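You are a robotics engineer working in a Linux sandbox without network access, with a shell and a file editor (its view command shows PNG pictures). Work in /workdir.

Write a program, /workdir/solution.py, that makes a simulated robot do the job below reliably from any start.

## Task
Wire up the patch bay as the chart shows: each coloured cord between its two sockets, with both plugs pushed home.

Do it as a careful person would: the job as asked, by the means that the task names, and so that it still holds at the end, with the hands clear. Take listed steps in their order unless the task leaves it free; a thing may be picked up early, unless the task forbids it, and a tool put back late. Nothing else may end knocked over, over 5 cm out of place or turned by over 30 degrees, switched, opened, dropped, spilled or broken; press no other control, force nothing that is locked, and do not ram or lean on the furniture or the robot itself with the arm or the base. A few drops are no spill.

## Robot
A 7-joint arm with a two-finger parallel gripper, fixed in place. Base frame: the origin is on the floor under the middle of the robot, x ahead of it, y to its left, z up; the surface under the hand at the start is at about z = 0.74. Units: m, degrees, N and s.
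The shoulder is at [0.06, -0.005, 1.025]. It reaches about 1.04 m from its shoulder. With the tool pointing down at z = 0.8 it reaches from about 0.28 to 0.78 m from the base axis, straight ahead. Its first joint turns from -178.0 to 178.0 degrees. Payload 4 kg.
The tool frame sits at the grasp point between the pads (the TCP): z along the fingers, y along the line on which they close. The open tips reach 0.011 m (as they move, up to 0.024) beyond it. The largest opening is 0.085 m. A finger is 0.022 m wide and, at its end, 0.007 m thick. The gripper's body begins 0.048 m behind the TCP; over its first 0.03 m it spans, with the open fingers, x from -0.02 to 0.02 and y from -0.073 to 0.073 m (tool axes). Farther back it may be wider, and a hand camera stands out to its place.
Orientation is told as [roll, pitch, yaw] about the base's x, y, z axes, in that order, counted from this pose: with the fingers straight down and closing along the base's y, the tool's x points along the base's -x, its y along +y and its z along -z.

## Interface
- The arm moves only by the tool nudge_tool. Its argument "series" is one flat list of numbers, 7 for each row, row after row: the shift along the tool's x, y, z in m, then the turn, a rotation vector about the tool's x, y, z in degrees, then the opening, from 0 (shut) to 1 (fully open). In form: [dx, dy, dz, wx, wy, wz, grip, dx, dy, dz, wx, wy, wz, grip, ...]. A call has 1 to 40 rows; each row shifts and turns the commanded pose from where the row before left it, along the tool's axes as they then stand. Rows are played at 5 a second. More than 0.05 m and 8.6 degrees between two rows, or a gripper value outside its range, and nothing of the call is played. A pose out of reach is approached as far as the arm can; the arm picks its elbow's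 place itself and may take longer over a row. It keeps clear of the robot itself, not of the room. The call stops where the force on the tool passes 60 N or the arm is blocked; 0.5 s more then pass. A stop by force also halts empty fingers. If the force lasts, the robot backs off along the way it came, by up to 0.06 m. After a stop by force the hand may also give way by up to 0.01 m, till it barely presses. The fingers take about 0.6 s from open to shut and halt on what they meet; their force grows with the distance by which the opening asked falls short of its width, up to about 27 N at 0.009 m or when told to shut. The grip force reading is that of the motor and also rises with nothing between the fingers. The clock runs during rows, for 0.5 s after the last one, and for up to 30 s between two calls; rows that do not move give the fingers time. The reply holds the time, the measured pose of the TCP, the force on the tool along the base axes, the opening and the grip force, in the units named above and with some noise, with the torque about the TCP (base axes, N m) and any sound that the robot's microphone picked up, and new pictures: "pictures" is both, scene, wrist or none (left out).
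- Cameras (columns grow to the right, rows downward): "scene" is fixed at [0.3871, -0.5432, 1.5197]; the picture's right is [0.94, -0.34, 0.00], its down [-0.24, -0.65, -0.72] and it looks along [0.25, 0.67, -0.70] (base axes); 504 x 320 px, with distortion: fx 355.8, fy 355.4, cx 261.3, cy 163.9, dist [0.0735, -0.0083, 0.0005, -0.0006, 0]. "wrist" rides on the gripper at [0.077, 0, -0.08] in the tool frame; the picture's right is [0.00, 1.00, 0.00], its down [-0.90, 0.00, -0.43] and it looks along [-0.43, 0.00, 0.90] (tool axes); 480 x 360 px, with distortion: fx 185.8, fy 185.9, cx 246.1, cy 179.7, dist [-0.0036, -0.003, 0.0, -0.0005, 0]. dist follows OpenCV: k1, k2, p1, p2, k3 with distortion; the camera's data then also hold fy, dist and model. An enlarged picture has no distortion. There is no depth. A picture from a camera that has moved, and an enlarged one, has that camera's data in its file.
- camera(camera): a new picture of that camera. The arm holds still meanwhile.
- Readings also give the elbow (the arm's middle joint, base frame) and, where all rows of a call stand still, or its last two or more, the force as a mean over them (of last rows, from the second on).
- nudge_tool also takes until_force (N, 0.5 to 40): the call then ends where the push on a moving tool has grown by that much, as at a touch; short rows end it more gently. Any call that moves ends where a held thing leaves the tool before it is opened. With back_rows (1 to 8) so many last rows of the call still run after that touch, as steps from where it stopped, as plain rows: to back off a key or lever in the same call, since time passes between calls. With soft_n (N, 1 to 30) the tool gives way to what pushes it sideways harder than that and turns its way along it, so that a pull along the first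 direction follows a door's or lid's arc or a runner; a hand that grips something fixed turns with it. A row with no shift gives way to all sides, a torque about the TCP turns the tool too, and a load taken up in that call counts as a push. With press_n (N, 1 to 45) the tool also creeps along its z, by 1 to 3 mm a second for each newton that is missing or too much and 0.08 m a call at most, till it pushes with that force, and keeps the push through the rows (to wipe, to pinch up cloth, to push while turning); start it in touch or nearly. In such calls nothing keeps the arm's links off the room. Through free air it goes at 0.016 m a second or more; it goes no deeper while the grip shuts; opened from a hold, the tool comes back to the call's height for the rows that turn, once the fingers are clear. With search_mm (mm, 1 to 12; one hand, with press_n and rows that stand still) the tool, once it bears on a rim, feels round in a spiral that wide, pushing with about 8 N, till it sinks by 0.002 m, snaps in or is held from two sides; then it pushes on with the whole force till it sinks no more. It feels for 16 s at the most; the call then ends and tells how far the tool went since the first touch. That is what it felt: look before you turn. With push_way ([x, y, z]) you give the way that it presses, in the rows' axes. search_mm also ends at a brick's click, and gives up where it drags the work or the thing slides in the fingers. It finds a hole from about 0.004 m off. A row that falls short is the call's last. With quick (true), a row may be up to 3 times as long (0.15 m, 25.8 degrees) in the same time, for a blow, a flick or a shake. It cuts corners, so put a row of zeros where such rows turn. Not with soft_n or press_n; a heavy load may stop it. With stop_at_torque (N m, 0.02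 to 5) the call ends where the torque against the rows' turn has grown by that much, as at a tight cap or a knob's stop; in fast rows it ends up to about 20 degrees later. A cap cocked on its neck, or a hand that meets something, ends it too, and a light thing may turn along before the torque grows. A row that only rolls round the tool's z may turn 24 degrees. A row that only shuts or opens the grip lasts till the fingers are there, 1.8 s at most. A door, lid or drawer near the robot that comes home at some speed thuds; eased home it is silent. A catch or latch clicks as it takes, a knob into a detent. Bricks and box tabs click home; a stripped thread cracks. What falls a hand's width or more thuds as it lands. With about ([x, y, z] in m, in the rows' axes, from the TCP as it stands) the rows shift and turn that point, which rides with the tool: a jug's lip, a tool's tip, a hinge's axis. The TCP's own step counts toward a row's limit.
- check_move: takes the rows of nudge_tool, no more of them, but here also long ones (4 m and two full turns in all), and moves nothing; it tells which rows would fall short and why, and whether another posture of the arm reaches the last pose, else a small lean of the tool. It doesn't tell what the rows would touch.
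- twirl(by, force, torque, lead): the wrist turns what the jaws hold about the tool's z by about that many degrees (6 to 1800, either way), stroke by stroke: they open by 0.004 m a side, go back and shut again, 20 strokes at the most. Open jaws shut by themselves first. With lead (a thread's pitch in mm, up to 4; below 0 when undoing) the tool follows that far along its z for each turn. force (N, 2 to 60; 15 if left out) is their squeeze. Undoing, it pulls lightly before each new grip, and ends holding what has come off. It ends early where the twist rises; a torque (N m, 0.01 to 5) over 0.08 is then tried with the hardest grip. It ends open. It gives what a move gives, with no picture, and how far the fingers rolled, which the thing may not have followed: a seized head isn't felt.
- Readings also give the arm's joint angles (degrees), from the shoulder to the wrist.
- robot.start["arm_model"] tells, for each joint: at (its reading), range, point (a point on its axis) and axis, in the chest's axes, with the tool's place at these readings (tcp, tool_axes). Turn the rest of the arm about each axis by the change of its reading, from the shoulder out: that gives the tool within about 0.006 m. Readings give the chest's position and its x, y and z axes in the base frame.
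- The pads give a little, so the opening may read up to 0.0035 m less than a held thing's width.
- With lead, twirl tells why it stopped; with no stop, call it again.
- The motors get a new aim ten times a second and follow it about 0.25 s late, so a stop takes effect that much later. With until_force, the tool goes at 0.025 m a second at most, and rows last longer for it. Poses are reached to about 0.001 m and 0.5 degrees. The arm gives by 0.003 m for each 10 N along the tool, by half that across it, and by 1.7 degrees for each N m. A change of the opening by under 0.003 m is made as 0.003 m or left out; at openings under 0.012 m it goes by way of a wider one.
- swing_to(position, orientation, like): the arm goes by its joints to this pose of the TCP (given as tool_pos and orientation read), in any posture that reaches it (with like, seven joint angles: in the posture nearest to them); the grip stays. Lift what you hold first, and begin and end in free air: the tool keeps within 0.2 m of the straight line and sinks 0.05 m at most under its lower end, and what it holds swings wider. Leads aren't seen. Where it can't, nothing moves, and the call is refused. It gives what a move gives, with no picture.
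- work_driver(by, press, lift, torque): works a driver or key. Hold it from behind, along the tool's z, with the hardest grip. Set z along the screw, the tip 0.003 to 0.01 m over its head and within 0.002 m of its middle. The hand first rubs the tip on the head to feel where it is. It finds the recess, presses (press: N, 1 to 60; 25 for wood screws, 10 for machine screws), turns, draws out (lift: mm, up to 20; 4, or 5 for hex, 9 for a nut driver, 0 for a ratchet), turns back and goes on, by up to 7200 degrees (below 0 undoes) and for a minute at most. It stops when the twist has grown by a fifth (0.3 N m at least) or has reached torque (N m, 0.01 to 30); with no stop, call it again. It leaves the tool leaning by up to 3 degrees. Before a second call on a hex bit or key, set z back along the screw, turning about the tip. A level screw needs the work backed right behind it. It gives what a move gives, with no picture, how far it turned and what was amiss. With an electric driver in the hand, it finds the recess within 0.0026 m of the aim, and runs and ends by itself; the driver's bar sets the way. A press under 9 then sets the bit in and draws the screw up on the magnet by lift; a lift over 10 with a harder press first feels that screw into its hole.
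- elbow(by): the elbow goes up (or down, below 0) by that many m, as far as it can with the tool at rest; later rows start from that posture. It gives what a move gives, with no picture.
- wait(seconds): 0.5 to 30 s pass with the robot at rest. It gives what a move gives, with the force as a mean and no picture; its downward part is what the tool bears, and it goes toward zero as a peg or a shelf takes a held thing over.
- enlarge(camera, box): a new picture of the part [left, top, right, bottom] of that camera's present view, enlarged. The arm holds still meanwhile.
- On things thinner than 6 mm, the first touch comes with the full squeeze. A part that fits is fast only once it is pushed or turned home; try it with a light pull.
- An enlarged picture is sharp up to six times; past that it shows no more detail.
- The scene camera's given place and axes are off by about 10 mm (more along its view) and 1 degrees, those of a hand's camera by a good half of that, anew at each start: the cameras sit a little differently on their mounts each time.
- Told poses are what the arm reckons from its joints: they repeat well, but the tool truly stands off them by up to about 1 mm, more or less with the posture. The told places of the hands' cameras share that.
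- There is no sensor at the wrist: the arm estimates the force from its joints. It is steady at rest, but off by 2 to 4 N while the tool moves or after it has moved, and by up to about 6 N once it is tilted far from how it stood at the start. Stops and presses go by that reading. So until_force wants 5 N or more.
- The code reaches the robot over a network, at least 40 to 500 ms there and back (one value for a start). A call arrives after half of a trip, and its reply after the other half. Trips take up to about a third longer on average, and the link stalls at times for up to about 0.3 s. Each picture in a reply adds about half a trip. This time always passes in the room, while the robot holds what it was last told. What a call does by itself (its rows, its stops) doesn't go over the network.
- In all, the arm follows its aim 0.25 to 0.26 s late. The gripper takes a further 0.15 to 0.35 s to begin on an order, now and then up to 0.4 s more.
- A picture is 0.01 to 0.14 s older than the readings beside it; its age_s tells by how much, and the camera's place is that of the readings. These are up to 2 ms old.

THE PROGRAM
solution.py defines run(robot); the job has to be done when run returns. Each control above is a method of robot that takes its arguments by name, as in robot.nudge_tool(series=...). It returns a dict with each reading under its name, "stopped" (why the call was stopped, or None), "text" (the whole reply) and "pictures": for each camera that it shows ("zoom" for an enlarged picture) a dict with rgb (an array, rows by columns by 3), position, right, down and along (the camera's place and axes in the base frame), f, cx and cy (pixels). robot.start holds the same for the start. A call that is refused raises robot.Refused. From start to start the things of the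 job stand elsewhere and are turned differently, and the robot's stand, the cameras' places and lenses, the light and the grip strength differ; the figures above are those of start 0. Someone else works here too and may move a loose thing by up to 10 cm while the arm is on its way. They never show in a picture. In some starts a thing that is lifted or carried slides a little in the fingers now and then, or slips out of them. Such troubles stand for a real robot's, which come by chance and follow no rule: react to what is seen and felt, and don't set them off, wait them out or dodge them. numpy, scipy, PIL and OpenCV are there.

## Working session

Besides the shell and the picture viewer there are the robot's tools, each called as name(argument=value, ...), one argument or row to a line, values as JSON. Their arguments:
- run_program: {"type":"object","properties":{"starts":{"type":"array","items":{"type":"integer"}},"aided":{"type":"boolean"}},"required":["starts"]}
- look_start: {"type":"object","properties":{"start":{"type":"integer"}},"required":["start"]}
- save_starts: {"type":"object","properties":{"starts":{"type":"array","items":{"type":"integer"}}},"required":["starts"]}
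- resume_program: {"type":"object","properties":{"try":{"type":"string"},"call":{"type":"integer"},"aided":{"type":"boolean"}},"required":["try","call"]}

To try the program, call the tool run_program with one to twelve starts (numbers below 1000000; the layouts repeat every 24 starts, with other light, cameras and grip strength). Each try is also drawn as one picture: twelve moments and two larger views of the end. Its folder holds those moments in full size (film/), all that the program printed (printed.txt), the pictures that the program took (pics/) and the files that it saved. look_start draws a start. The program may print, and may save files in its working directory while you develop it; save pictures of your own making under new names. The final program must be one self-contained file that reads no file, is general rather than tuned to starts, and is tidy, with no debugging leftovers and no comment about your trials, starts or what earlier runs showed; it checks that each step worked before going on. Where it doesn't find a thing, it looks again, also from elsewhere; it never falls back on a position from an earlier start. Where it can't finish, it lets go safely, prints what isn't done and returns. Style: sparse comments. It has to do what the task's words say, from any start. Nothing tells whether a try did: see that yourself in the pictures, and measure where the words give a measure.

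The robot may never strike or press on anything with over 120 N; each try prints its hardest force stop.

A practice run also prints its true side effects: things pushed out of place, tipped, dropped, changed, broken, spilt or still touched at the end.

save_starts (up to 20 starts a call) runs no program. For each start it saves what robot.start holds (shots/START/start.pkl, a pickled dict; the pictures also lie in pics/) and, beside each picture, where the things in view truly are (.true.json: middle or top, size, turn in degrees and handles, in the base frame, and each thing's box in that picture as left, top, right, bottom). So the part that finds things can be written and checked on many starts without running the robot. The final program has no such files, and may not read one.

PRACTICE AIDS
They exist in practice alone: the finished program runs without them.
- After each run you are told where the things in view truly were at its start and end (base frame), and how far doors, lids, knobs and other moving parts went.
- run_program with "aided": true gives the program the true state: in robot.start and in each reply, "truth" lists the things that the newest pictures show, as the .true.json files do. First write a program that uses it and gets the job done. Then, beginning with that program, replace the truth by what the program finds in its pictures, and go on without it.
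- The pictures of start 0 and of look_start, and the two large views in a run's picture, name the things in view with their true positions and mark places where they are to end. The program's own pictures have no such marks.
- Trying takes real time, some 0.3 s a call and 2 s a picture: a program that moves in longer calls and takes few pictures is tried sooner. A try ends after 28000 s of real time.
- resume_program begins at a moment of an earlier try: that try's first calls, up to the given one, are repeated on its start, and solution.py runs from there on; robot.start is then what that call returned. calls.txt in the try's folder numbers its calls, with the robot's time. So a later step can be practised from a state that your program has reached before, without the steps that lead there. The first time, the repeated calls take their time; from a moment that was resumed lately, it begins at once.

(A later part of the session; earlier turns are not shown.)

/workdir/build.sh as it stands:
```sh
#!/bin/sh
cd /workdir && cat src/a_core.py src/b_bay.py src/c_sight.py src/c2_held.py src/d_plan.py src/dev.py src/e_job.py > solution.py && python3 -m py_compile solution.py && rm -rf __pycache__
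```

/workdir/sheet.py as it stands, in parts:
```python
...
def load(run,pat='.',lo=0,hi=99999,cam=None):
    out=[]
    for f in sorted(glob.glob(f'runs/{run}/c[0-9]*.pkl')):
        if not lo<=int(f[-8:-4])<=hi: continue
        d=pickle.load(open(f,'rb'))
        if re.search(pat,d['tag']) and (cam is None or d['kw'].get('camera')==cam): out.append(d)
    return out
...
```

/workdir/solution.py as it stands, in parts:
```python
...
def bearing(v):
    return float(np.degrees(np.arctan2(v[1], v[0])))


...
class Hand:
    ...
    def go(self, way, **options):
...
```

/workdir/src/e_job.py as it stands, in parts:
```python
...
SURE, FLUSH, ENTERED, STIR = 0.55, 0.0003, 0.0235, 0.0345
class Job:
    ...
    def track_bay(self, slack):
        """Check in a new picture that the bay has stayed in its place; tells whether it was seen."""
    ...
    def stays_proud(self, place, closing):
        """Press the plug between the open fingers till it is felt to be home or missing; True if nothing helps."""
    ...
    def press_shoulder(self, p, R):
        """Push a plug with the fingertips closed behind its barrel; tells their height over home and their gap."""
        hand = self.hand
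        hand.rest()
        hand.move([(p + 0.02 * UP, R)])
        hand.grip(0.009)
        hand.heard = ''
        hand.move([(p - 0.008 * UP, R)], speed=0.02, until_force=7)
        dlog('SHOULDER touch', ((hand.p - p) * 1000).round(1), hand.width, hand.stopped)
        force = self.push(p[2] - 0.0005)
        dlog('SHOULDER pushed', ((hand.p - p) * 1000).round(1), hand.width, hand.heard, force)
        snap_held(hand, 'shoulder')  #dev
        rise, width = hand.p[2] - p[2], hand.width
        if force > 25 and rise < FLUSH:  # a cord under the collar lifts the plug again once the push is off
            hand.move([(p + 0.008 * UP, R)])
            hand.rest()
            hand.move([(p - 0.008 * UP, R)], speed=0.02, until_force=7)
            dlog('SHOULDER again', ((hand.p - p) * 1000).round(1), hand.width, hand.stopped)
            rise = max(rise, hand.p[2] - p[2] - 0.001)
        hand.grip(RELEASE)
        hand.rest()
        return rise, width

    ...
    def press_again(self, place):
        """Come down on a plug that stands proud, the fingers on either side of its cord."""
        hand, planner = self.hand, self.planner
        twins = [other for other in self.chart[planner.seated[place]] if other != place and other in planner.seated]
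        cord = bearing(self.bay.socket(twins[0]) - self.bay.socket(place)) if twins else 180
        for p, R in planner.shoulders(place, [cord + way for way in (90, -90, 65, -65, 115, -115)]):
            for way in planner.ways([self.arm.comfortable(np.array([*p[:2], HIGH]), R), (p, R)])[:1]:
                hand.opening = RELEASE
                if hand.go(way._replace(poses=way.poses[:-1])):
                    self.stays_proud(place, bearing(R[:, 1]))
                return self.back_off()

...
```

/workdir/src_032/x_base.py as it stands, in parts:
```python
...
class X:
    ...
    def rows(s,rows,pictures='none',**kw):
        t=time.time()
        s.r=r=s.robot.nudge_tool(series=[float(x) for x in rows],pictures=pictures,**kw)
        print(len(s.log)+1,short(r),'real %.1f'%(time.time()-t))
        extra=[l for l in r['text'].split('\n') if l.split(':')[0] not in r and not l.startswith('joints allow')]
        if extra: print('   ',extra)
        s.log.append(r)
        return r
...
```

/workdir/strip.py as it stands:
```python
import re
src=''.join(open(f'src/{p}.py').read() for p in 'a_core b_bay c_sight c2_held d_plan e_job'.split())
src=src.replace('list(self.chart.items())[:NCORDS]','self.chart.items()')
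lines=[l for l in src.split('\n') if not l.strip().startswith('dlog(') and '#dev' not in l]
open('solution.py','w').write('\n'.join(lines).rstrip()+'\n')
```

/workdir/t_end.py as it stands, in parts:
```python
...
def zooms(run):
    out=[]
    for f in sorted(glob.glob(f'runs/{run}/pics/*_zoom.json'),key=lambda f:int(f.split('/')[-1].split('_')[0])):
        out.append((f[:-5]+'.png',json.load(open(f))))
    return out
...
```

View /workdir/v/a.png

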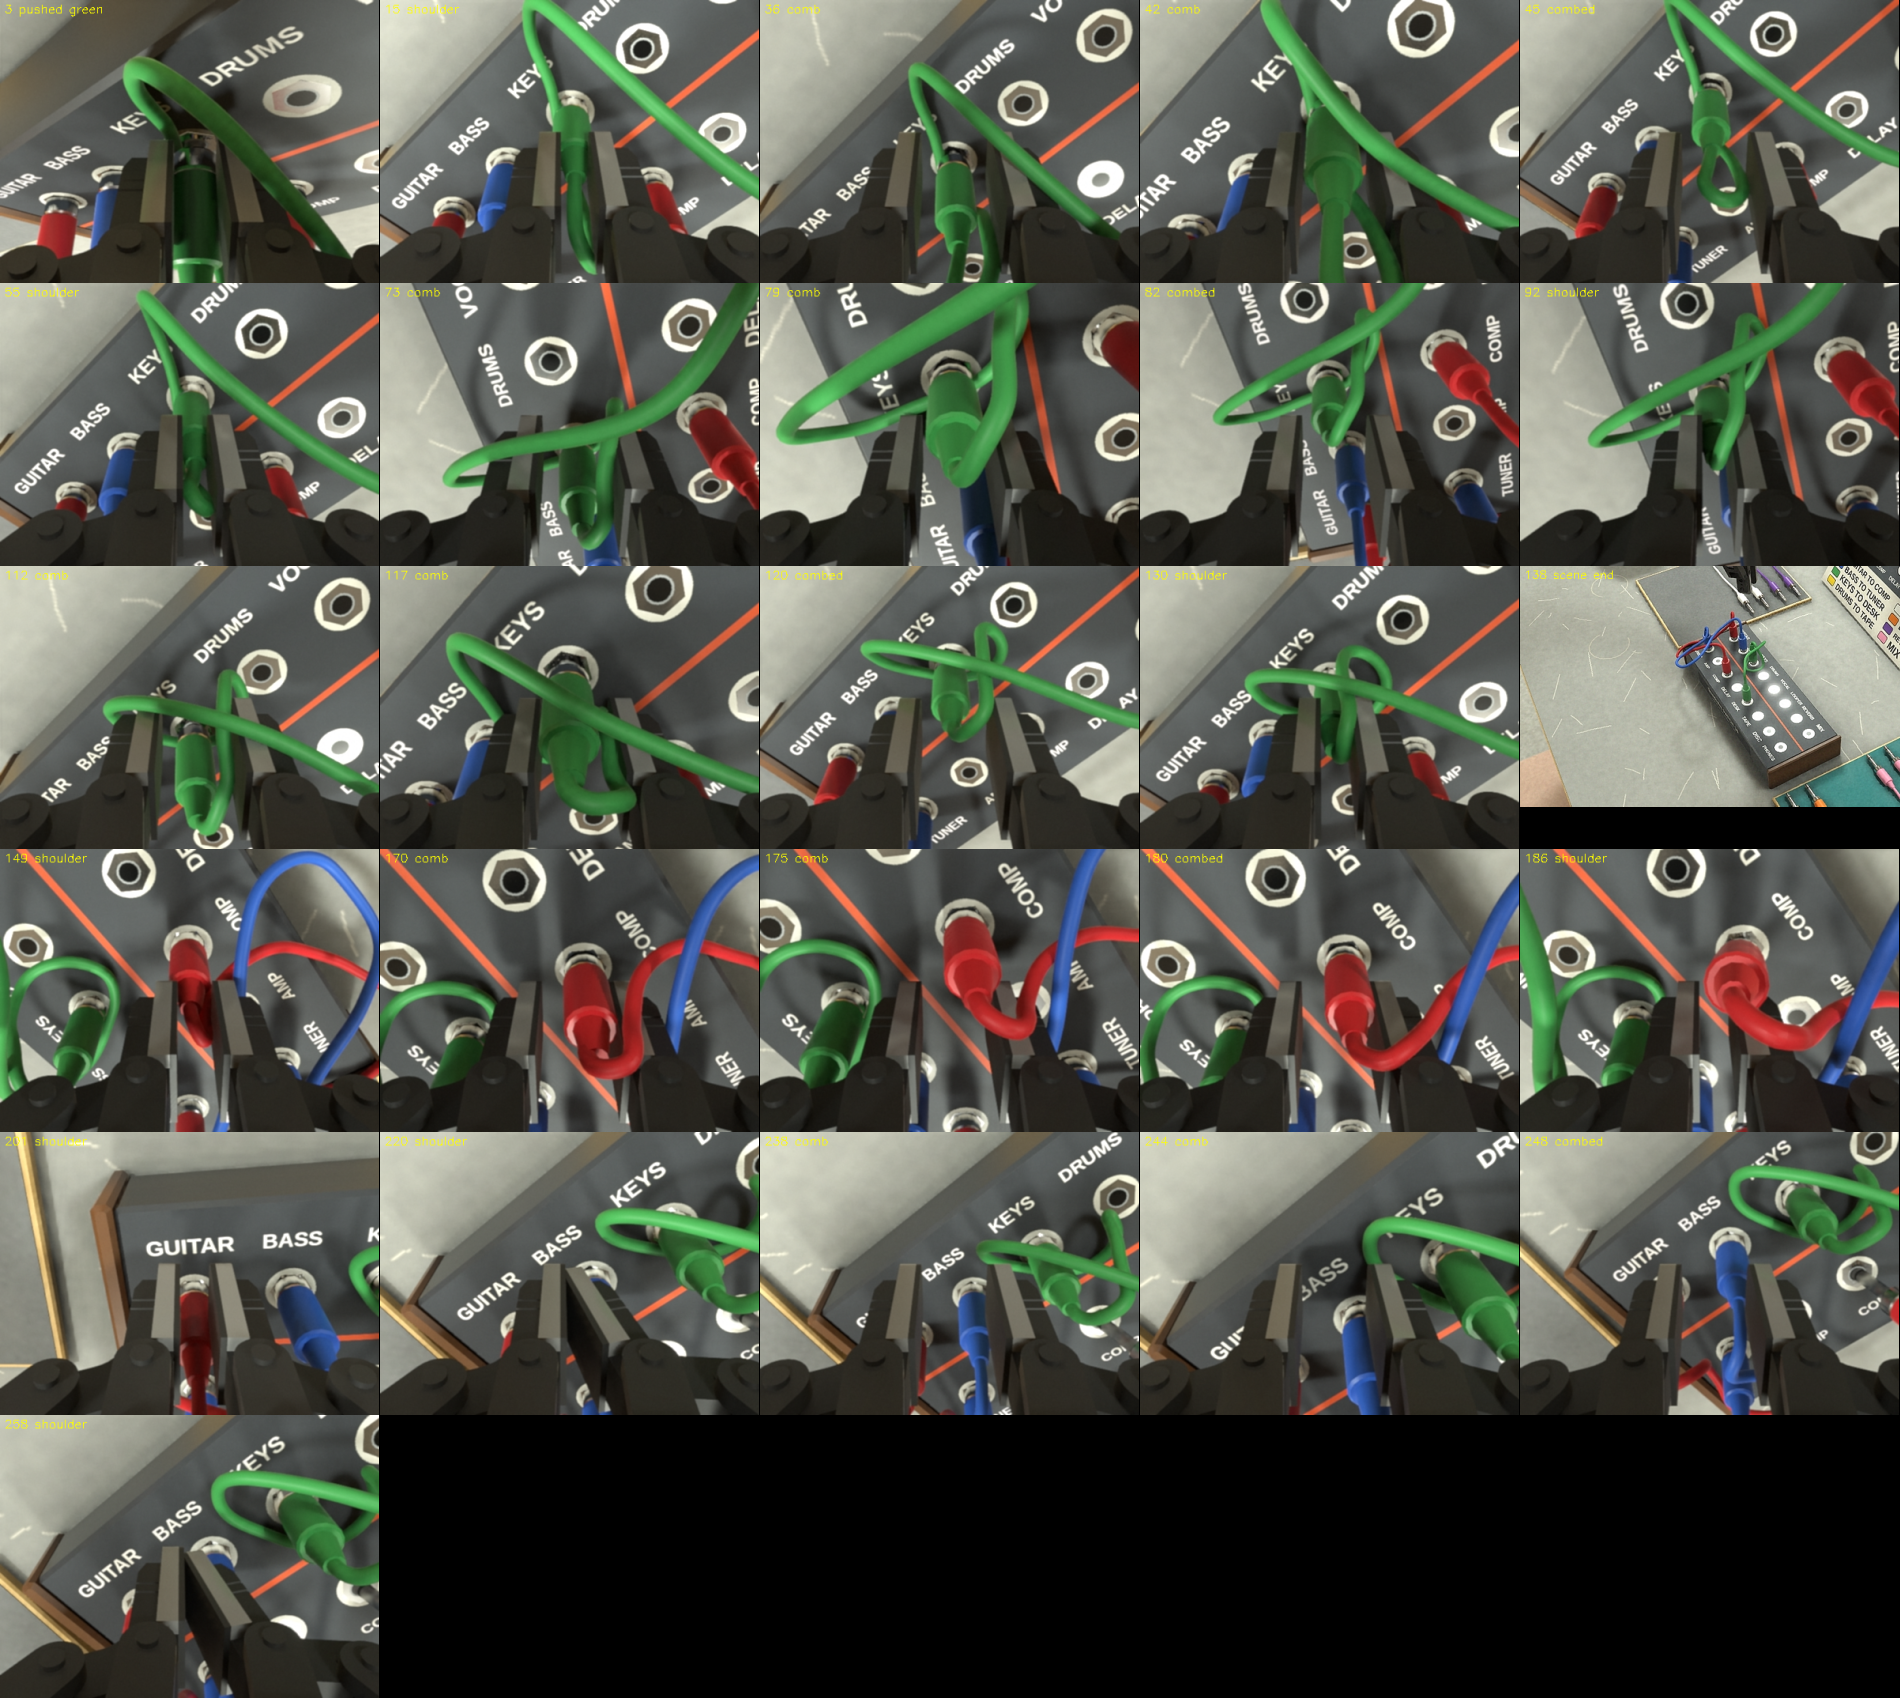

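```bash
cd /workdir; sed -n 154,191p runs/033_start25/log.txt | cut -c1-165
```

```text
  #128 nu t=1066 p=[596, 277, 843] o=[-1, 0, 136] F=[-7, -3, 48] w=0.0094 q=[40, 51, 27, 69, 156, -64, 124] real 10/694 
  #129 nu t=1068 p=[596, 278, 843] o=[0, 0, 136] F=[-2, -1, 6] w=0.0090 q=[40, 52, 27, 67, 157, -66, 123] real 8/702 
SHOULDER pushed [-0.5 -0.5 -0.3] 0.009  45
  #130 enlarge picture shoulder
  #131 nu t=1069 p=[596, 278, 850] o=[0, 0, 136] F=[-3, 1, 0] w=0.0090 q=[40, 52, 27, 66, 157, -67, 123] real 4/706 
  #132 nu t=1070 p=[596, 278, 852] o=[0, 0, 136] F=[-2, 1, 0] w=0.0090 q=[40, 51, 27, 66, 157, -68, 123] real 3/710 
  #133 nu t=1072 p=[598, 277, 844] o=[0, 0, 135] F=[-2, 0, 3] w=0.0090 q=[40, 52, 27, 67, 157, -67, 123] real 7/717 stopped in row 5: TOUCH
SHOULDER again [ 1.1 -0.9  0. ] 0.009 True
  #134 nu t=1073 p=[597, 279, 843] o=[0, 0, 135] F=[-2, 0, 2] w=0.0207 q=[40, 52, 27, 67, 157, -66, 123] real 5/721 
  #135 nu t=1074 p=[597, 279, 843] o=[0, 0, 135] F=[-2, 0, 2] w=0.0207 q=[40, 52, 27, 67, 157, -66, 123] real 4/725 
  #136 nu t=1076 p=[598, 278, 888] o=[0, 0, 135] F=[-2, -1, 1] w=0.0207 q=[40, 49, 28, 64, 158, -72, 122] real 6/732 
  #137 nu t=1081 p=[597, 277, 980] o=[0, 0, 135] F=[-2, -1, 2] w=0.0207 q=[39, 45, 29, 54, 160, -85, 120] real 3/734 
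  #138 enlarge picture scene end
  #139 nu t=1084 p=[545, 279, 1010] o=[0, 0, 56] F=[-2, -1, 1] w=0.0207 q=[53, 42, 51, 64, 149, -87, 47] real 2/737 
  #140 nu t=1090 p=[544, 281, 865] o=[0, 0, 57] F=[-4, 2, 6] w=0.0211 q=[54, 49, 47, 78, 143, -68, 54] real 7/744 
  #141 nu t=1092 p=[544, 280, 865] o=[0, 0, 57] F=[-3, 1, 5] w=0.0211 q=[54, 49, 47, 78, 143, -68, 54] real 3/747 
  #142 nu t=1092 p=[544, 278, 864] o=[0, 0, 56] F=[-4, 2, 5] w=0.0211 q=[54, 50, 48, 78, 143, -68, 53] real 3/750 
  #143 nu t=1094 p=[544, 279, 864] o=[0, 0, 56] F=[-4, 2, 5] w=0.0105 q=[54, 50, 48, 78, 142, -68, 53] real 4/755 
  #144 nu t=1095 p=[544, 282, 856] o=[0, -1, 56] F=[-3, 0, 4] w=0.0090 q=[54, 50, 47, 79, 142, -67, 53] real 6/761 stopped in row 4: the held thing left the tool
SHOULDER touch [-1.1  4.5 12.1] 0.009 True
  #145 nu t=1098 p=[544, 283, 844] o=[0, -2, 56] F=[-1, 3, 24] w=0.0113 q=[54, 50, 46, 81, 141, -64, 55] real 12/773 
  #146 nu t=1100 p=[544, 283, 843] o=[0, -2, 56] F=[-2, 4, 26] w=0.0113 q=[54, 50, 46, 81, 141, -64, 55] real 11/784 
  #147 nu t=1102 p=[544, 283, 843] o=[0, -2, 56] F=[-3, 3, 37] w=0.0113 q=[54, 50, 46, 81, 141, -63, 55] real 11/795 
  #148 nu t=1104 p=[544, 282, 844] o=[0, -1, 56] F=[0, 4, 5] w=0.0109 q=[54, 50, 46, 80, 141, -65, 54] real 8/803 
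SHOULDER pushed [-1.3  4.8  0.8] 0.0109  35
  #149 enlarge picture shoulder
  #150 nu t=1106 p=[543, 282, 844] o=[0, -1, 56] F=[-2, -1, 1] w=0.0203 q=[54, 50, 46, 80, 141, -65, 54] real 9/813 
  #151 nu t=1107 p=[544, 283, 845] o=[0, -1, 56] F=[-2, -1, 1] w=0.0203 q=[54, 50, 46, 80, 141, -65, 54] real 3/816 
  #152 nu t=1109 p=[544, 276, 861] o=[0, 0, 56] F=[-1, 0, 1] w=0.0203 q=[54, 50, 47, 79, 143, -68, 53] real 5/821 
  #153 nu t=1111 p=[544, 276, 838] o=[0, 0, 56] F=[-1, 1, 4] w=0.0207 q=[54, 51, 46, 80, 142, -65, 54] real 8/829 stopped in row 7: TOUCH
  #154 nu t=1112 p=[545, 277, 832] o=[0, 0, 56] F=[-2, 1, 7] w=0.0207 q=[53, 52, 46, 80, 142, -64, 54] real 5/835 
  #155 nu t=1113 p=[543, 278, 831] o=[0, 0, 56] F=[-4, 4, 7] w=0.0144 q=[53, 52, 45, 80, 141, -64, 54] real 7/842 
  #156 nu t=1114 p=[543, 278, 831] o=[0, 0, 56] F=[-4, 4, 4] w=0.0144 q=[53, 52, 45, 80, 141, -64, 54] real 4/846 
  #157 nu t=1115 p=[543, 278, 831] o=[0, 0, 56] F=[-3, 4, 0] w=0.0144 q=[53, 52, 45, 80, 141, -64, 54] real 4/850 
  #158 nu t=1116 p=[543, 278, 831] o=[0, 0, 56] F=[-2, 5, -3] w=0.0144 q=[53, 52, 45, 80, 141, -64, 54] real 4/854 
  #159 nu t=1116 p=[543, 278, 831] o=[0, 0, 56] F=[-1, 5, -6] w=0.0144 q=[53, 52, 45, 80, 142, -64, 54] real 4/858 
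  #160 nu t=1117 p=[543, 278, 831] o=[0, 0, 56] F=[0, 6, -10] w=0.0140 q=[53, 52, 45, 80, 142, -64, 54] real 5/863 
  #161 nu t=1118 p=[542, 278, 832] o=[0, 0, 56] F=[0, 6, -12] w=0.0140 q=[54, 52, 45, 80, 142, -64, 54] real 5/868 
```

```bash
cd /workdir; python3 - <<'E'
s=open('src/e_job.py').read()
old="""                if hand.go(way._replace(poses=way.poses[:-1])):
                    self.stays_proud(place, bearing(R[:, 1]))
"""
new="""                if hand.go(way._replace(poses=way.poses[:-1]), rest=1):
                    self.track_bay(0.003)
                    self.stays_proud(place, bearing(R[:, 1]))
"""
assert old in s
s=s.replace(old,new)
old="""        if force > 25 and rise < FLUSH:"""
new="""        if force > 25 and -0.003 < rise < FLUSH:"""
assert old in s
s=s.replace(old,new)
open('src/e_job.py','w').write(s)
E
python3 strip.py; diff solution.py solution_032.py; python3 -m py_compile solution.py; python3 -m pyflakes solution.py 2>&1 | head; rm -rf __pycache__; grep -n "dlog\|CHEAT\|Spy\|open(\|truth\|pickle\|NCORDS\|snap_held\|\.tag" solution.py; awk 'length>120' solution.py; cp solution.py solution_034.py; cp -r src src_034
```

```text
1199c1199
< SURE, FLUSH, ENTERED, STIR = 0.55, 0.0003, 0.0235, 0.0345
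---
> SURE, ENTERED, STIR = 0.55, 0.0235, 0.0345
1575c1575
<             if place not in self.planner.seated or -0.003 < rise < FLUSH and width < 0.0125:
---
>             if place not in self.planner.seated or -0.003 < rise < 0.0003 and width < 0.0125:
1588,1594c1588,1589
<         force = self.push(p[2] - 0.0005)
<         rise, width = hand.p[2] - p[2], hand.width
<         if force > 25 and -0.003 < rise < FLUSH:  # a cord under the collar lifts the plug again once the push is off
<             hand.move([(p + 0.008 * UP, R)])
<             hand.rest()
<             hand.move([(p - 0.008 * UP, R)], speed=0.02, until_force=7)
<             rise = max(rise, hand.p[2] - p[2] - 0.001)
---
>         self.push(p[2] - 0.0005)
>         felt = hand.p[2] - p[2], hand.width
1597c1592
<         return rise, width
---
>         return felt
1650,1651c1645
<                 if hand.go(way._replace(poses=way.poses[:-1]), rest=1):
<                     self.track_bay(0.003)
---
>                 if hand.go(way._replace(poses=way.poses[:-1])):
python3.13: No module named pyflakes
```

run_program(
  starts=[96,97,98,99,100],
)

```text
start 96: the program ran to its end; ended at 1687 s after 720 calls; force stops 0; side effects: none; picture: runs/034_start96/film.png
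truly, at the start (base frame, m): orange patch cord middle [0.539, -0.129, 0.752]; orange jack plug middle [0.522, -0.011, 0.756], turned -179.0 degrees; orange jack plug middle [0.556, -0.011, 0.756], turned -180.0 degrees; green patch cord middle [0.539, 0.589, 0.752]; green jack plug middle [0.522, 0.471, 0.756], turned 0.0 degrees; green jack plug middle [0.556, 0.471, 0.756], turned -1.0 degrees; red patch cord middle [0.613, 0.589, 0.752]; red jack plug middle [0.596, 0.471, 0.756], turned -1.0 degrees; red jack plug middle [0.63, 0.471, 0.756], turned -180.0 degrees; white patch cord middle [0.687, 0.589, 0.752]; white jack plug middle [0.67, 0.471, 0.756], turned 0.0 degrees; white jack plug middle [0.704, 0.471, 0.756], turned -1.0 degrees; purple patch cord middle [0.761, 0.589, 0.752]; purple jack plug middle [0.744, 0.471, 0.756], turned -1.0 degrees; purple jack plug middle [0.778, 0.471, 0.756], turned -180.0 degrees; blue patch cord middle [0.613, -0.129, 0.752]
truly, at the end (base frame, m): orange patch cord middle [0.62, 0.268, 0.834]; orange jack plug middle [0.603, 0.179, 0.792], turned 115.0 degrees; orange jack plug middle [0.552, 0.331, 0.792], turned -67.0 degrees; green patch cord middle [0.55, 0.277, 0.822]; green jack plug middle [0.551, 0.217, 0.792], turned -67.0 degrees; green jack plug middle [0.604, 0.293, 0.792], turned -118.0 degrees; red patch cord middle [0.544, 0.332, 0.819]; red jack plug middle [0.604, 0.369, 0.793], turned 14.0 degrees; red jack plug middle [0.552, 0.293, 0.792], turned 138.0 degrees; white patch cord middle [0.549, 0.204, 0.829]; white jack plug middle [0.603, 0.217, 0.793], turned -151.0 degrees; white jack plug middle [0.551, 0.255, 0.794], turned 74.0 degrees; purple patch cord middle [0.555, 0.16, 0.83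]; purple jack plug middle [0.55, 0.103, 0.792], turned -83.0 degrees; purple jack plug middle [0.603, 0.141, 0.792], turned 155.0 degrees; blue patch cord middle [0.623, 0.38, 0.814]
green cord: the plug sits badly in the fingers
All cords are wired.

start 97: the program ran to its end; ended at 1579 s after 588 calls; force stops 0; side effects: none; picture: runs/034_start97/film.png
truly, at the start (base frame, m): orange patch cord middle [0.539, -0.129, 0.752]; orange jack plug middle [0.522, -0.011, 0.756], turned -179.0 degrees; orange jack plug middle [0.556, -0.011, 0.756], turned -180.0 degrees; green patch cord middle [0.539, 0.589, 0.752]; green jack plug middle [0.522, 0.471, 0.756], turned 0.0 degrees; green jack plug middle [0.556, 0.471, 0.756], turned -1.0 degrees; red patch cord middle [0.613, 0.589, 0.752]; red jack plug middle [0.596, 0.471, 0.756], turned -1.0 degrees; red jack plug middle [0.63, 0.471, 0.756], turned -180.0 degrees; white patch cord middle [0.687, 0.589, 0.752]; white jack plug middle [0.67, 0.471, 0.756], turned 0.0 degrees; white jack plug middle [0.704, 0.471, 0.756], turned -1.0 degrees; purple patch cord middle [0.761, 0.589, 0.752]; purple jack plug middle [0.744, 0.471, 0.756], turned -1.0 degrees; purple jack plug middle [0.778, 0.471, 0.756], turned -180.0 degrees; blue patch cord middle [0.613, -0.129, 0.752]
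truly, at the end (base frame, m): orange patch cord middle [0.611, 0.255, 0.836]; orange jack plug middle [0.598, 0.165, 0.792], turned 167.0 degrees; orange jack plug middle [0.544, 0.317, 0.792], turned -79.0 degrees; green patch cord middle [0.524, 0.262, 0.815]; green jack plug middle [0.546, 0.203, 0.792], turned -74.0 degrees; green jack plug middle [0.597, 0.279, 0.792], turned 5.0 degrees; red patch cord middle [0.616, 0.293, 0.814]; red jack plug middle [0.596, 0.355, 0.792], turned 96.0 degrees; red jack plug middle [0.545, 0.279, 0.792], turned -128.0 degrees; white patch cord middle [0.546, 0.189, 0.827]; white jack plug middle [0.598, 0.203, 0.792], turned -151.0 degrees; white jack plug middle [0.545, 0.241, 0.792], turned 95.0 degrees; purple patch cord middle [0.525, 0.142, 0.832]; purple jack plug middle [0.547, 0.089, 0.792], turned -81.0 degrees; purple jack plug middle [0.598, 0.127, 0.792], turned 7.0 degrees; blue patch cord middle [0.62, 0.369, 0.828]
All cords are wired.

start 98: the program ran to its end; ended at 1573 s after 627 calls; force stops 0; side effects: none; picture: runs/034_start98/film.png
truly, at the start (base frame, m): orange patch cord middle [0.539, -0.229, 0.752]; orange jack plug middle [0.522, -0.111, 0.756], turned -179.0 degrees; orange jack plug middle [0.556, -0.111, 0.756], turned -180.0 degrees; green patch cord middle [0.528, 0.488, 0.752]; green jack plug middle [0.526, 0.369, 0.756], turned 7.0 degrees; green jack plug middle [0.56, 0.373, 0.756], turned 6.0 degrees; red patch cord middle [0.601, 0.498, 0.752]; red jack plug middle [0.599, 0.378, 0.756], turned 7.0 degrees; red jack plug middle [0.633, 0.383, 0.756], turned -173.0 degrees; white patch cord middle [0.675, 0.507, 0.752]; white jack plug middle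 [0.673, 0.388, 0.756], turned 7.0 degrees; white jack plug middle [0.706, 0.392, 0.756], turned 6.0 degrees; purple patch cord middle [0.748, 0.516, 0.752]; purple jack plug middle [0.746, 0.397, 0.756], turned 7.0 degrees; purple jack plug middle [0.78, 0.401, 0.756], turned -173.0 degrees; blue patch cord middle [0.613, -0.229, 0.752]
truly, at the end (base frame, m): orange patch cord middle [0.557, 0.134, 0.844]; orange jack plug middle [0.577, 0.22, 0.792], turned -113.0 degrees; orange jack plug middle [0.622, 0.066, 0.792], turned 7.0 degrees; green patch cord middle [0.643, 0.126, 0.806]; green jack plug middle [0.627, 0.179, 0.792], turned 111.0 degrees; green jack plug middle [0.572, 0.106, 0.792], turned -117.0 degrees; red patch cord middle [0.575, 0.244, 0.814]; red jack plug middle [0.575, 0.182, 0.792], turned -79.0 degrees; red jack plug middle [0.631, 0.255, 0.792], turned -175.0 degrees; white patch cord middle [0.571, 0.093, 0.824]; white jack plug middle [0.624, 0.103, 0.792], turned -156.0 degrees; white jack plug middle [0.574, 0.144, 0.792], turned 64.0 degrees; purple patch cord middle [0.576, 0.048, 0.833]; purple jack plug middle [0.566, -0.008, 0.792], turned -85.0 degrees; purple jack plug middle [0.62, 0.028, 0.792], turned 153.0 degrees; blue patch cord middle [0.571, 0.204, 0.813]
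All cords are wired.

start 99: the program ran to its end; ended at 1550 s after 688 calls; force stops 0; side effects: none; picture: runs/034_start99/film.png
truly, at the start (base frame, m): orange patch cord middle [0.539, -0.329, 0.752]; orange jack plug middle [0.522, -0.211, 0.756], turned -179.0 degrees; orange jack plug middle [0.556, -0.211, 0.756], turned -180.0 degrees; green patch cord middle [0.539, 0.389, 0.752]; green jack plug middle [0.522, 0.271, 0.756], turned 0.0 degrees; green jack plug middle [0.556, 0.271, 0.756], turned -1.0 degrees; red patch cord middle [0.613, 0.389, 0.752]; red jack plug middle [0.596, 0.271, 0.756], turned -1.0 degrees; red jack plug middle [0.63, 0.271, 0.756], turned -180.0 degrees; white patch cord middle [0.687, 0.389, 0.752]; white jack plug middle [0.67, 0.271, 0.756], turned 0.0 degrees; white jack plug middle [0.704, 0.271, 0.756], turned -1.0 degrees; purple patch cord middle [0.761, 0.389, 0.752]; purple jack plug middle [0.744, 0.271, 0.756], turned -1.0 degrees; purple jack plug middle [0.778, 0.271, 0.756], turned -180.0 degrees; blue patch cord middle [0.613, -0.329, 0.752]
truly, at the end (base frame, m): orange patch cord middle [0.609, 0.067, 0.844]; orange jack plug middle [0.546, 0.119, 0.792], turned 118.0 degrees; orange jack plug middle [0.605, -0.03, 0.792], turned -125.0 degrees; green patch cord middle [0.539, 0.065, 0.827]; green jack plug middle [0.551, 0.005, 0.792], turned -78.0 degrees; green jack plug middle [0.6, 0.083, 0.792], turned 157.0 degrees; red patch cord middle [0.534, 0.114, 0.814]; red jack plug middle [0.596, 0.159, 0.792], turned -13.0 degrees; red jack plug middle [0.548, 0.081, 0.792], turned 115.0 degrees; white patch cord middle [0.568, -0.007, 0.828]; white jack plug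 middle [0.603, 0.007, 0.792], turned -103.0 degrees; white jack plug middle [0.55, 0.043, 0.792], turned -108.0 degrees; purple patch cord middle [0.559, -0.051, 0.831]; purple jack plug middle [0.557, -0.109, 0.792], turned -80.0 degrees; purple jack plug middle [0.607, -0.068, 0.792], turned 157.0 degrees; blue patch cord middle [0.552, 0.101, 0.821]
orange cord: the plug slipped out of the fingers
All cords are wired.

start 100: the program ran to its end; ended at 1527 s after 687 calls; force stops 0; side effects: none; picture: runs/034_start100/film.png
truly, at the start (base frame, m): orange patch cord middle [0.589, -0.329, 0.752]; orange jack plug middle [0.572, -0.211, 0.756], turned -179.0 degrees; orange jack plug middle [0.606, -0.211, 0.756], turned -180.0 degrees; green patch cord middle [0.589, 0.389, 0.752]; green jack plug middle [0.572, 0.271, 0.756], turned 0.0 degrees; green jack plug middle [0.606, 0.271, 0.756], turned -1.0 degrees; red patch cord middle [0.663, 0.389, 0.752]; red jack plug middle [0.646, 0.271, 0.756], turned -1.0 degrees; red jack plug middle [0.68, 0.271, 0.756], turned -180.0 degrees; white patch cord middle [0.737, 0.389, 0.752]; white jack plug middle [0.72, 0.271, 0.756], turned 0.0 degrees; white jack plug middle [0.754, 0.271, 0.756], turned -1.0 degrees; purple patch cord middle [0.811, 0.389, 0.752]; purple jack plug middle [0.794, 0.271, 0.756], turned -1.0 degrees; purple jack plug middle [0.828, 0.271, 0.756], turned -180.0 degrees; blue patch cord middle [0.663, -0.329, 0.752]
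truly, at the end (base frame, m): orange patch cord middle [0.636, 0.075, 0.842]; orange jack plug middle [0.581, 0.127, 0.792], turned 115.0 degrees; orange jack plug middle [0.632, -0.025, 0.792], turned -126.0 degrees; green patch cord middle [0.568, 0.073, 0.822]; green jack plug middle [0.58, 0.013, 0.792], turned -81.0 degrees; green jack plug middle [0.633, 0.089, 0.792], turned 153.0 degrees; red patch cord middle [0.652, 0.104, 0.816]; red jack plug middle [0.633, 0.165, 0.792], turned 93.0 degrees; red jack plug middle [0.581, 0.089, 0.792], turned -125.0 degrees; white patch cord middle [0.579, 0.001, 0.825]; white jack plug middle [0.632, 0.013, 0.792], turned -135.0 degrees; white jack plug middle [0.58, 0.051, 0.792], turned 71.0 degrees; purple patch cord middle [0.586, -0.045, 0.829]; purple jack plug middle [0.58, -0.101, 0.792], turned -84.0 degrees; purple jack plug middle [0.632, -0.063, 0.792], turned 156.0 degrees; blue patch cord middle [0.583, 0.118, 0.817]
All cords are wired.
```

```bash
cd /workdir; cmp solution.py solution_034.py && echo same; cat t_end.py; cat t_end2.py; cat t_end3.py; timeout 550 python3 t_end2.py 034_start96 034_start97 034_start98 034_start99 034_start100
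```

```text
same
import sys,glob,json,cv2,numpy as np
def zooms(run):
    out=[]
    for f in sorted(glob.glob(f'runs/{run}/pics/*_zoom.json'),key=lambda f:int(f.split('/')[-1].split('_')[0])):
        out.append((f[:-5]+'.png',json.load(open(f))))
    return out
def ends(run):
    z=zooms(run)
    chart=next(x for x in z if x[1]['along'][2]>-0.3)
    rest=list(z)
    while rest[-1][1]['f']>1050: rest.pop()
    return chart,rest[-3:]
if __name__=='__main__':
    rows=[]
    for r in sys.argv[1:]:
        chart,last=ends(r); row=[]
        for f,j in [chart]+last:
            im=cv2.resize(cv2.imread(f),(480,360)); 
            g=np.clip(150/max(np.percentile(im,85),1),1,2); im=np.uint8(np.clip(im*g,0,255))
            cv2.putText(im,r[4:]+' '+f.split('/')[-1][:-9],(5,16),0,0.5,(0,255,255),1); row.append(im)
        rows.append(np.hstack(row))
    cv2.imwrite('v/a.png',np.vstack(rows))
import sys,glob,json,cv2,numpy as np
import solution as S
from multiprocessing import Pool
ORDER=[['blue','orange','red','white','green','yellow','pink','purple'],['red','blue','green','yellow','white','orange','purple','pink']]
def pics(run):
    out=[]
    for f in sorted(glob.glob(f'runs/{run}/pics/*.json'),key=lambda f:int(f.split('/')[-1].split('_')[0])):
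        if 'scene' not in f: out.append((f[:-5]+'.png',json.load(open(f))))
    return out
def view(x,mount=np.zeros(6)):
    return S.View({**x[1],'rgb':cv2.imread(x[0])[:,:,::-1]},mount)
def work(run):
    P=pics(run)
    k=next(i for i,x in enumerate(P) if x[1]['along'][2]>-0.3)
    cal=[view(x) for x in P[k-10:k]]
    bay=None
    for v in cal[::-1]:
        d=S.bright_discs(v,0.785); bay=bay or S.match_grid(v.on_level(d,0.785),12)
    mount,bay,good,miss=S.calibrate(cal,bay)
    panel=S.Panel(cal[:6],bay)
    table=np.array([bay.at(x,y,-0.045) for x in np.arange(-0.2,-0.09,0.01) for y in np.arange(-0.15,0.15,0.01)])
    grey=np.median(np.concatenate([v.sample(v.rgb.astype(float),uv[v.shows(uv)]) for v in cal[:2] for uv in [v.project(table)]]),0)
    idx=[i for i in range(k,len(P)-5) if all('wrist' in P[i+2*j][0] and 'zoom' in P[i+2*j+1][0] and 430<P[i+2*j+1][1]['f']<620 for j in range(3))]
    i=idx[-1]
    sc,now=panel.find(view(P[i+2],mount),bay)
    moved=np.linalg.norm(now.discs()-bay.discs(),axis=1).max()
    if moved>0.0015: bay=now
    vs=[view(P[i+2*j+1],mount) for j in range(3)]
    out=[]
    for r in (0,1):
        for c,col in enumerate(ORDER[r]):
            home=S.Plug(bay.socket((r,c))+S.TO_COLLAR*S.UP,-S.UP)
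            lifts=np.arange(-0.004,0.0225,0.0005)
            shifts=np.array([[x,y,0] for x in (-0.001,0,0.001) for y in (-0.001,0,0.001)])
            cs=home.centre+lifts[:,None,None]*S.UP+shifts
            sc_=np.array([S.Sight(v,grey,col,home.centre).match(cs,np.broadcast_to(home.axis,cs.shape)).max(1) for v in vs])
            own=sc_[sc_.max(1).argmax()]
            out.append((col,r,own.max(),lifts[own>=0.9*own.max()].mean()*1000))
    return run,moved,out,[P[i+2*j+1][0] for j in range(3)]
if __name__=='__main__':
    res=Pool(4).map(work,sys.argv[1:])
    for run,moved,out,fs in res:
        f=lambda cols:' '.join('%s%d %.1f(%.2f)'%(c[:2],r,p,s) for c,r,s,p in out if c in cols)
        ref=[p for c,r,s,p in out if c in('red','green','orange','purple') and s>0.6]
        print(run[4:],'bay moved %.0f mm'%(moved*1000),'| listed: %.1f..%.1f |'%(min(ref),max(ref)),f(('blue','yellow','pink')))
    json.dump({r[0]:r[3] for r in res},open('v/ends.json','w'))
from t_end2 import *
def setup(run):
    P=pics(run)
    k=next(i for i,x in enumerate(P) if x[1]['along'][2]>-0.3)
    cal=[view(x) for x in P[k-10:k]]
    bay=None
    for v in cal[::-1]:
        d=S.bright_discs(v,0.785); bay=bay or S.match_grid(v.on_level(d,0.785),12)
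    mount,bay,good,miss=S.calibrate(cal,bay)
    table=np.array([bay.at(x,y,-0.045) for x in np.arange(-0.2,-0.09,0.01) for y in np.arange(-0.15,0.15,0.01)])
    grey=np.median(np.concatenate([v.sample(v.rgb.astype(float),uv[v.shows(uv)]) for v in cal[:2] for uv in [v.project(table)]]),0)
    first=json.load(open('v/ends.json'))[run][0]
    i=[x[0] for x in P].index(first)
    now=S.Panel(cal[:6],bay).find(view(P[i+1],mount),bay)[1]
    if np.linalg.norm(now.discs()-bay.discs(),axis=1).max()>0.0015: bay=now
    return bay,grey,[view(x,mount) for x in P[i:] if 'zoom' in x[0]]
def one(a):
    run,r,c=a; bay,grey,vs=setup(run); col=ORDER[r][c]
    home=S.Plug(bay.socket((r,c))+S.TO_COLLAR*S.UP,-S.UP); out=[]
    for v in vs:
        uv=v.project(np.array([home.at(-0.014),home.at(0.02)]))
        if not v.shows(uv,4).all() or S.angle(home.centre-v.origin,-S.UP)<22 or v.f[0]<400: continue
        s,p=S.standing([S.Sight(v,grey,col,home.centre)],home)
        h=0.03*v.f[0]/v.depth(home.centre); u=v.project(home.at(0.004))
        im=cv2.resize(cv2.getRectSubPix(v.rgb,(int(2*h),int(2*h)),tuple(map(float,u))),(230,230),interpolation=cv2.INTER_CUBIC)[:,:,::-1]
        im=np.uint8(np.clip(im*1.5,0,255)); cv2.putText(im,'%s %s%d %.1f (%.2f)'%(run[9:],col[:2],r,p*1000,s),(3,14),0,0.45,(0,255,255),1)
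        out.append((s,p,im))
    out.sort(key=lambda o:-o[0])
    return a,out[:4]
if __name__=='__main__':
    jobs=[('029_start%d'%s,r,c) for s,r,c in ((73,0,0),(73,1,1),(74,0,0),(75,0,0),(76,0,5),(78,0,0),(79,0,6),(79,0,5),(81,0,0),(82,0,0))]
    rows=[]
    for a,out in Pool(4).map(one,jobs):
        print(a,[(round(s,2),round(p*1000,1)) for s,p,_ in out])
        rows.append(np.hstack([o[2] for o in out]+[np.zeros((230,230,3),np.uint8)]*(4-len(out))))
    cv2.imwrite('v/a.png',np.hstack([np.vstack(rows[:5]),np.vstack(rows[5:])]))
start96 bay moved 0 mm | listed: 0.0..1.0 | bl0 2.2(0.82) ye0 0.8(0.68) pi0 0.2(0.79) bl1 1.0(0.76) ye1 0.2(0.78) pi1 -0.2(0.74)
start97 bay moved 0 mm | listed: -0.7..9.0 | bl0 0.2(0.83) ye0 0.8(0.66) pi0 -0.2(0.82) bl1 1.2(0.74) ye1 0.5(0.75) pi1 0.8(0.72)
start98 bay moved 2 mm | listed: -1.0..13.5 | bl0 0.2(0.75) ye0 -1.0(0.71) pi0 -1.0(0.78) bl1 2.5(0.81) ye1 0.2(0.76) pi1 0.0(0.69)
start99 bay moved 0 mm | listed: 0.0..1.0 | bl0 0.5(0.74) ye0 1.8(0.65) pi0 0.0(0.81) bl1 0.8(0.60) ye1 0.2(0.79) pi1 0.8(0.63)
start100 bay moved 2 mm | listed: 0.2..5.8 | bl0 0.8(0.75) ye0 1.5(0.66) pi0 0.2(0.80) bl1 1.2(0.72) ye1 0.5(0.78) pi1 0.8(0.62)
```

```bash
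cd /workdir; python3 - <<'E'
import json,cv2,numpy as np
from t_end import zooms
ends=json.load(open('v/ends.json')); rows=[]
for r,fs in ends.items():
    chart=next(x for x in zooms(r) if x[1]['along'][2]>-0.3)[0]; row=[]
    for f in [chart]+fs:
        im=cv2.resize(cv2.imread(f),(480,360)); g=np.clip(150/max(np.percentile(im,85),1),1,2); im=np.uint8(np.clip(im*g,0,255))
        cv2.putText(im,r[4:]+' '+f.split('/')[-1][:-9],(5,16),0,0.5,(0,255,255),1); row.append(im)
    rows.append(np.hstack(row))
cv2.imwrite('v/a.png',np.vstack(rows))
E
```

```text
(no output)
```

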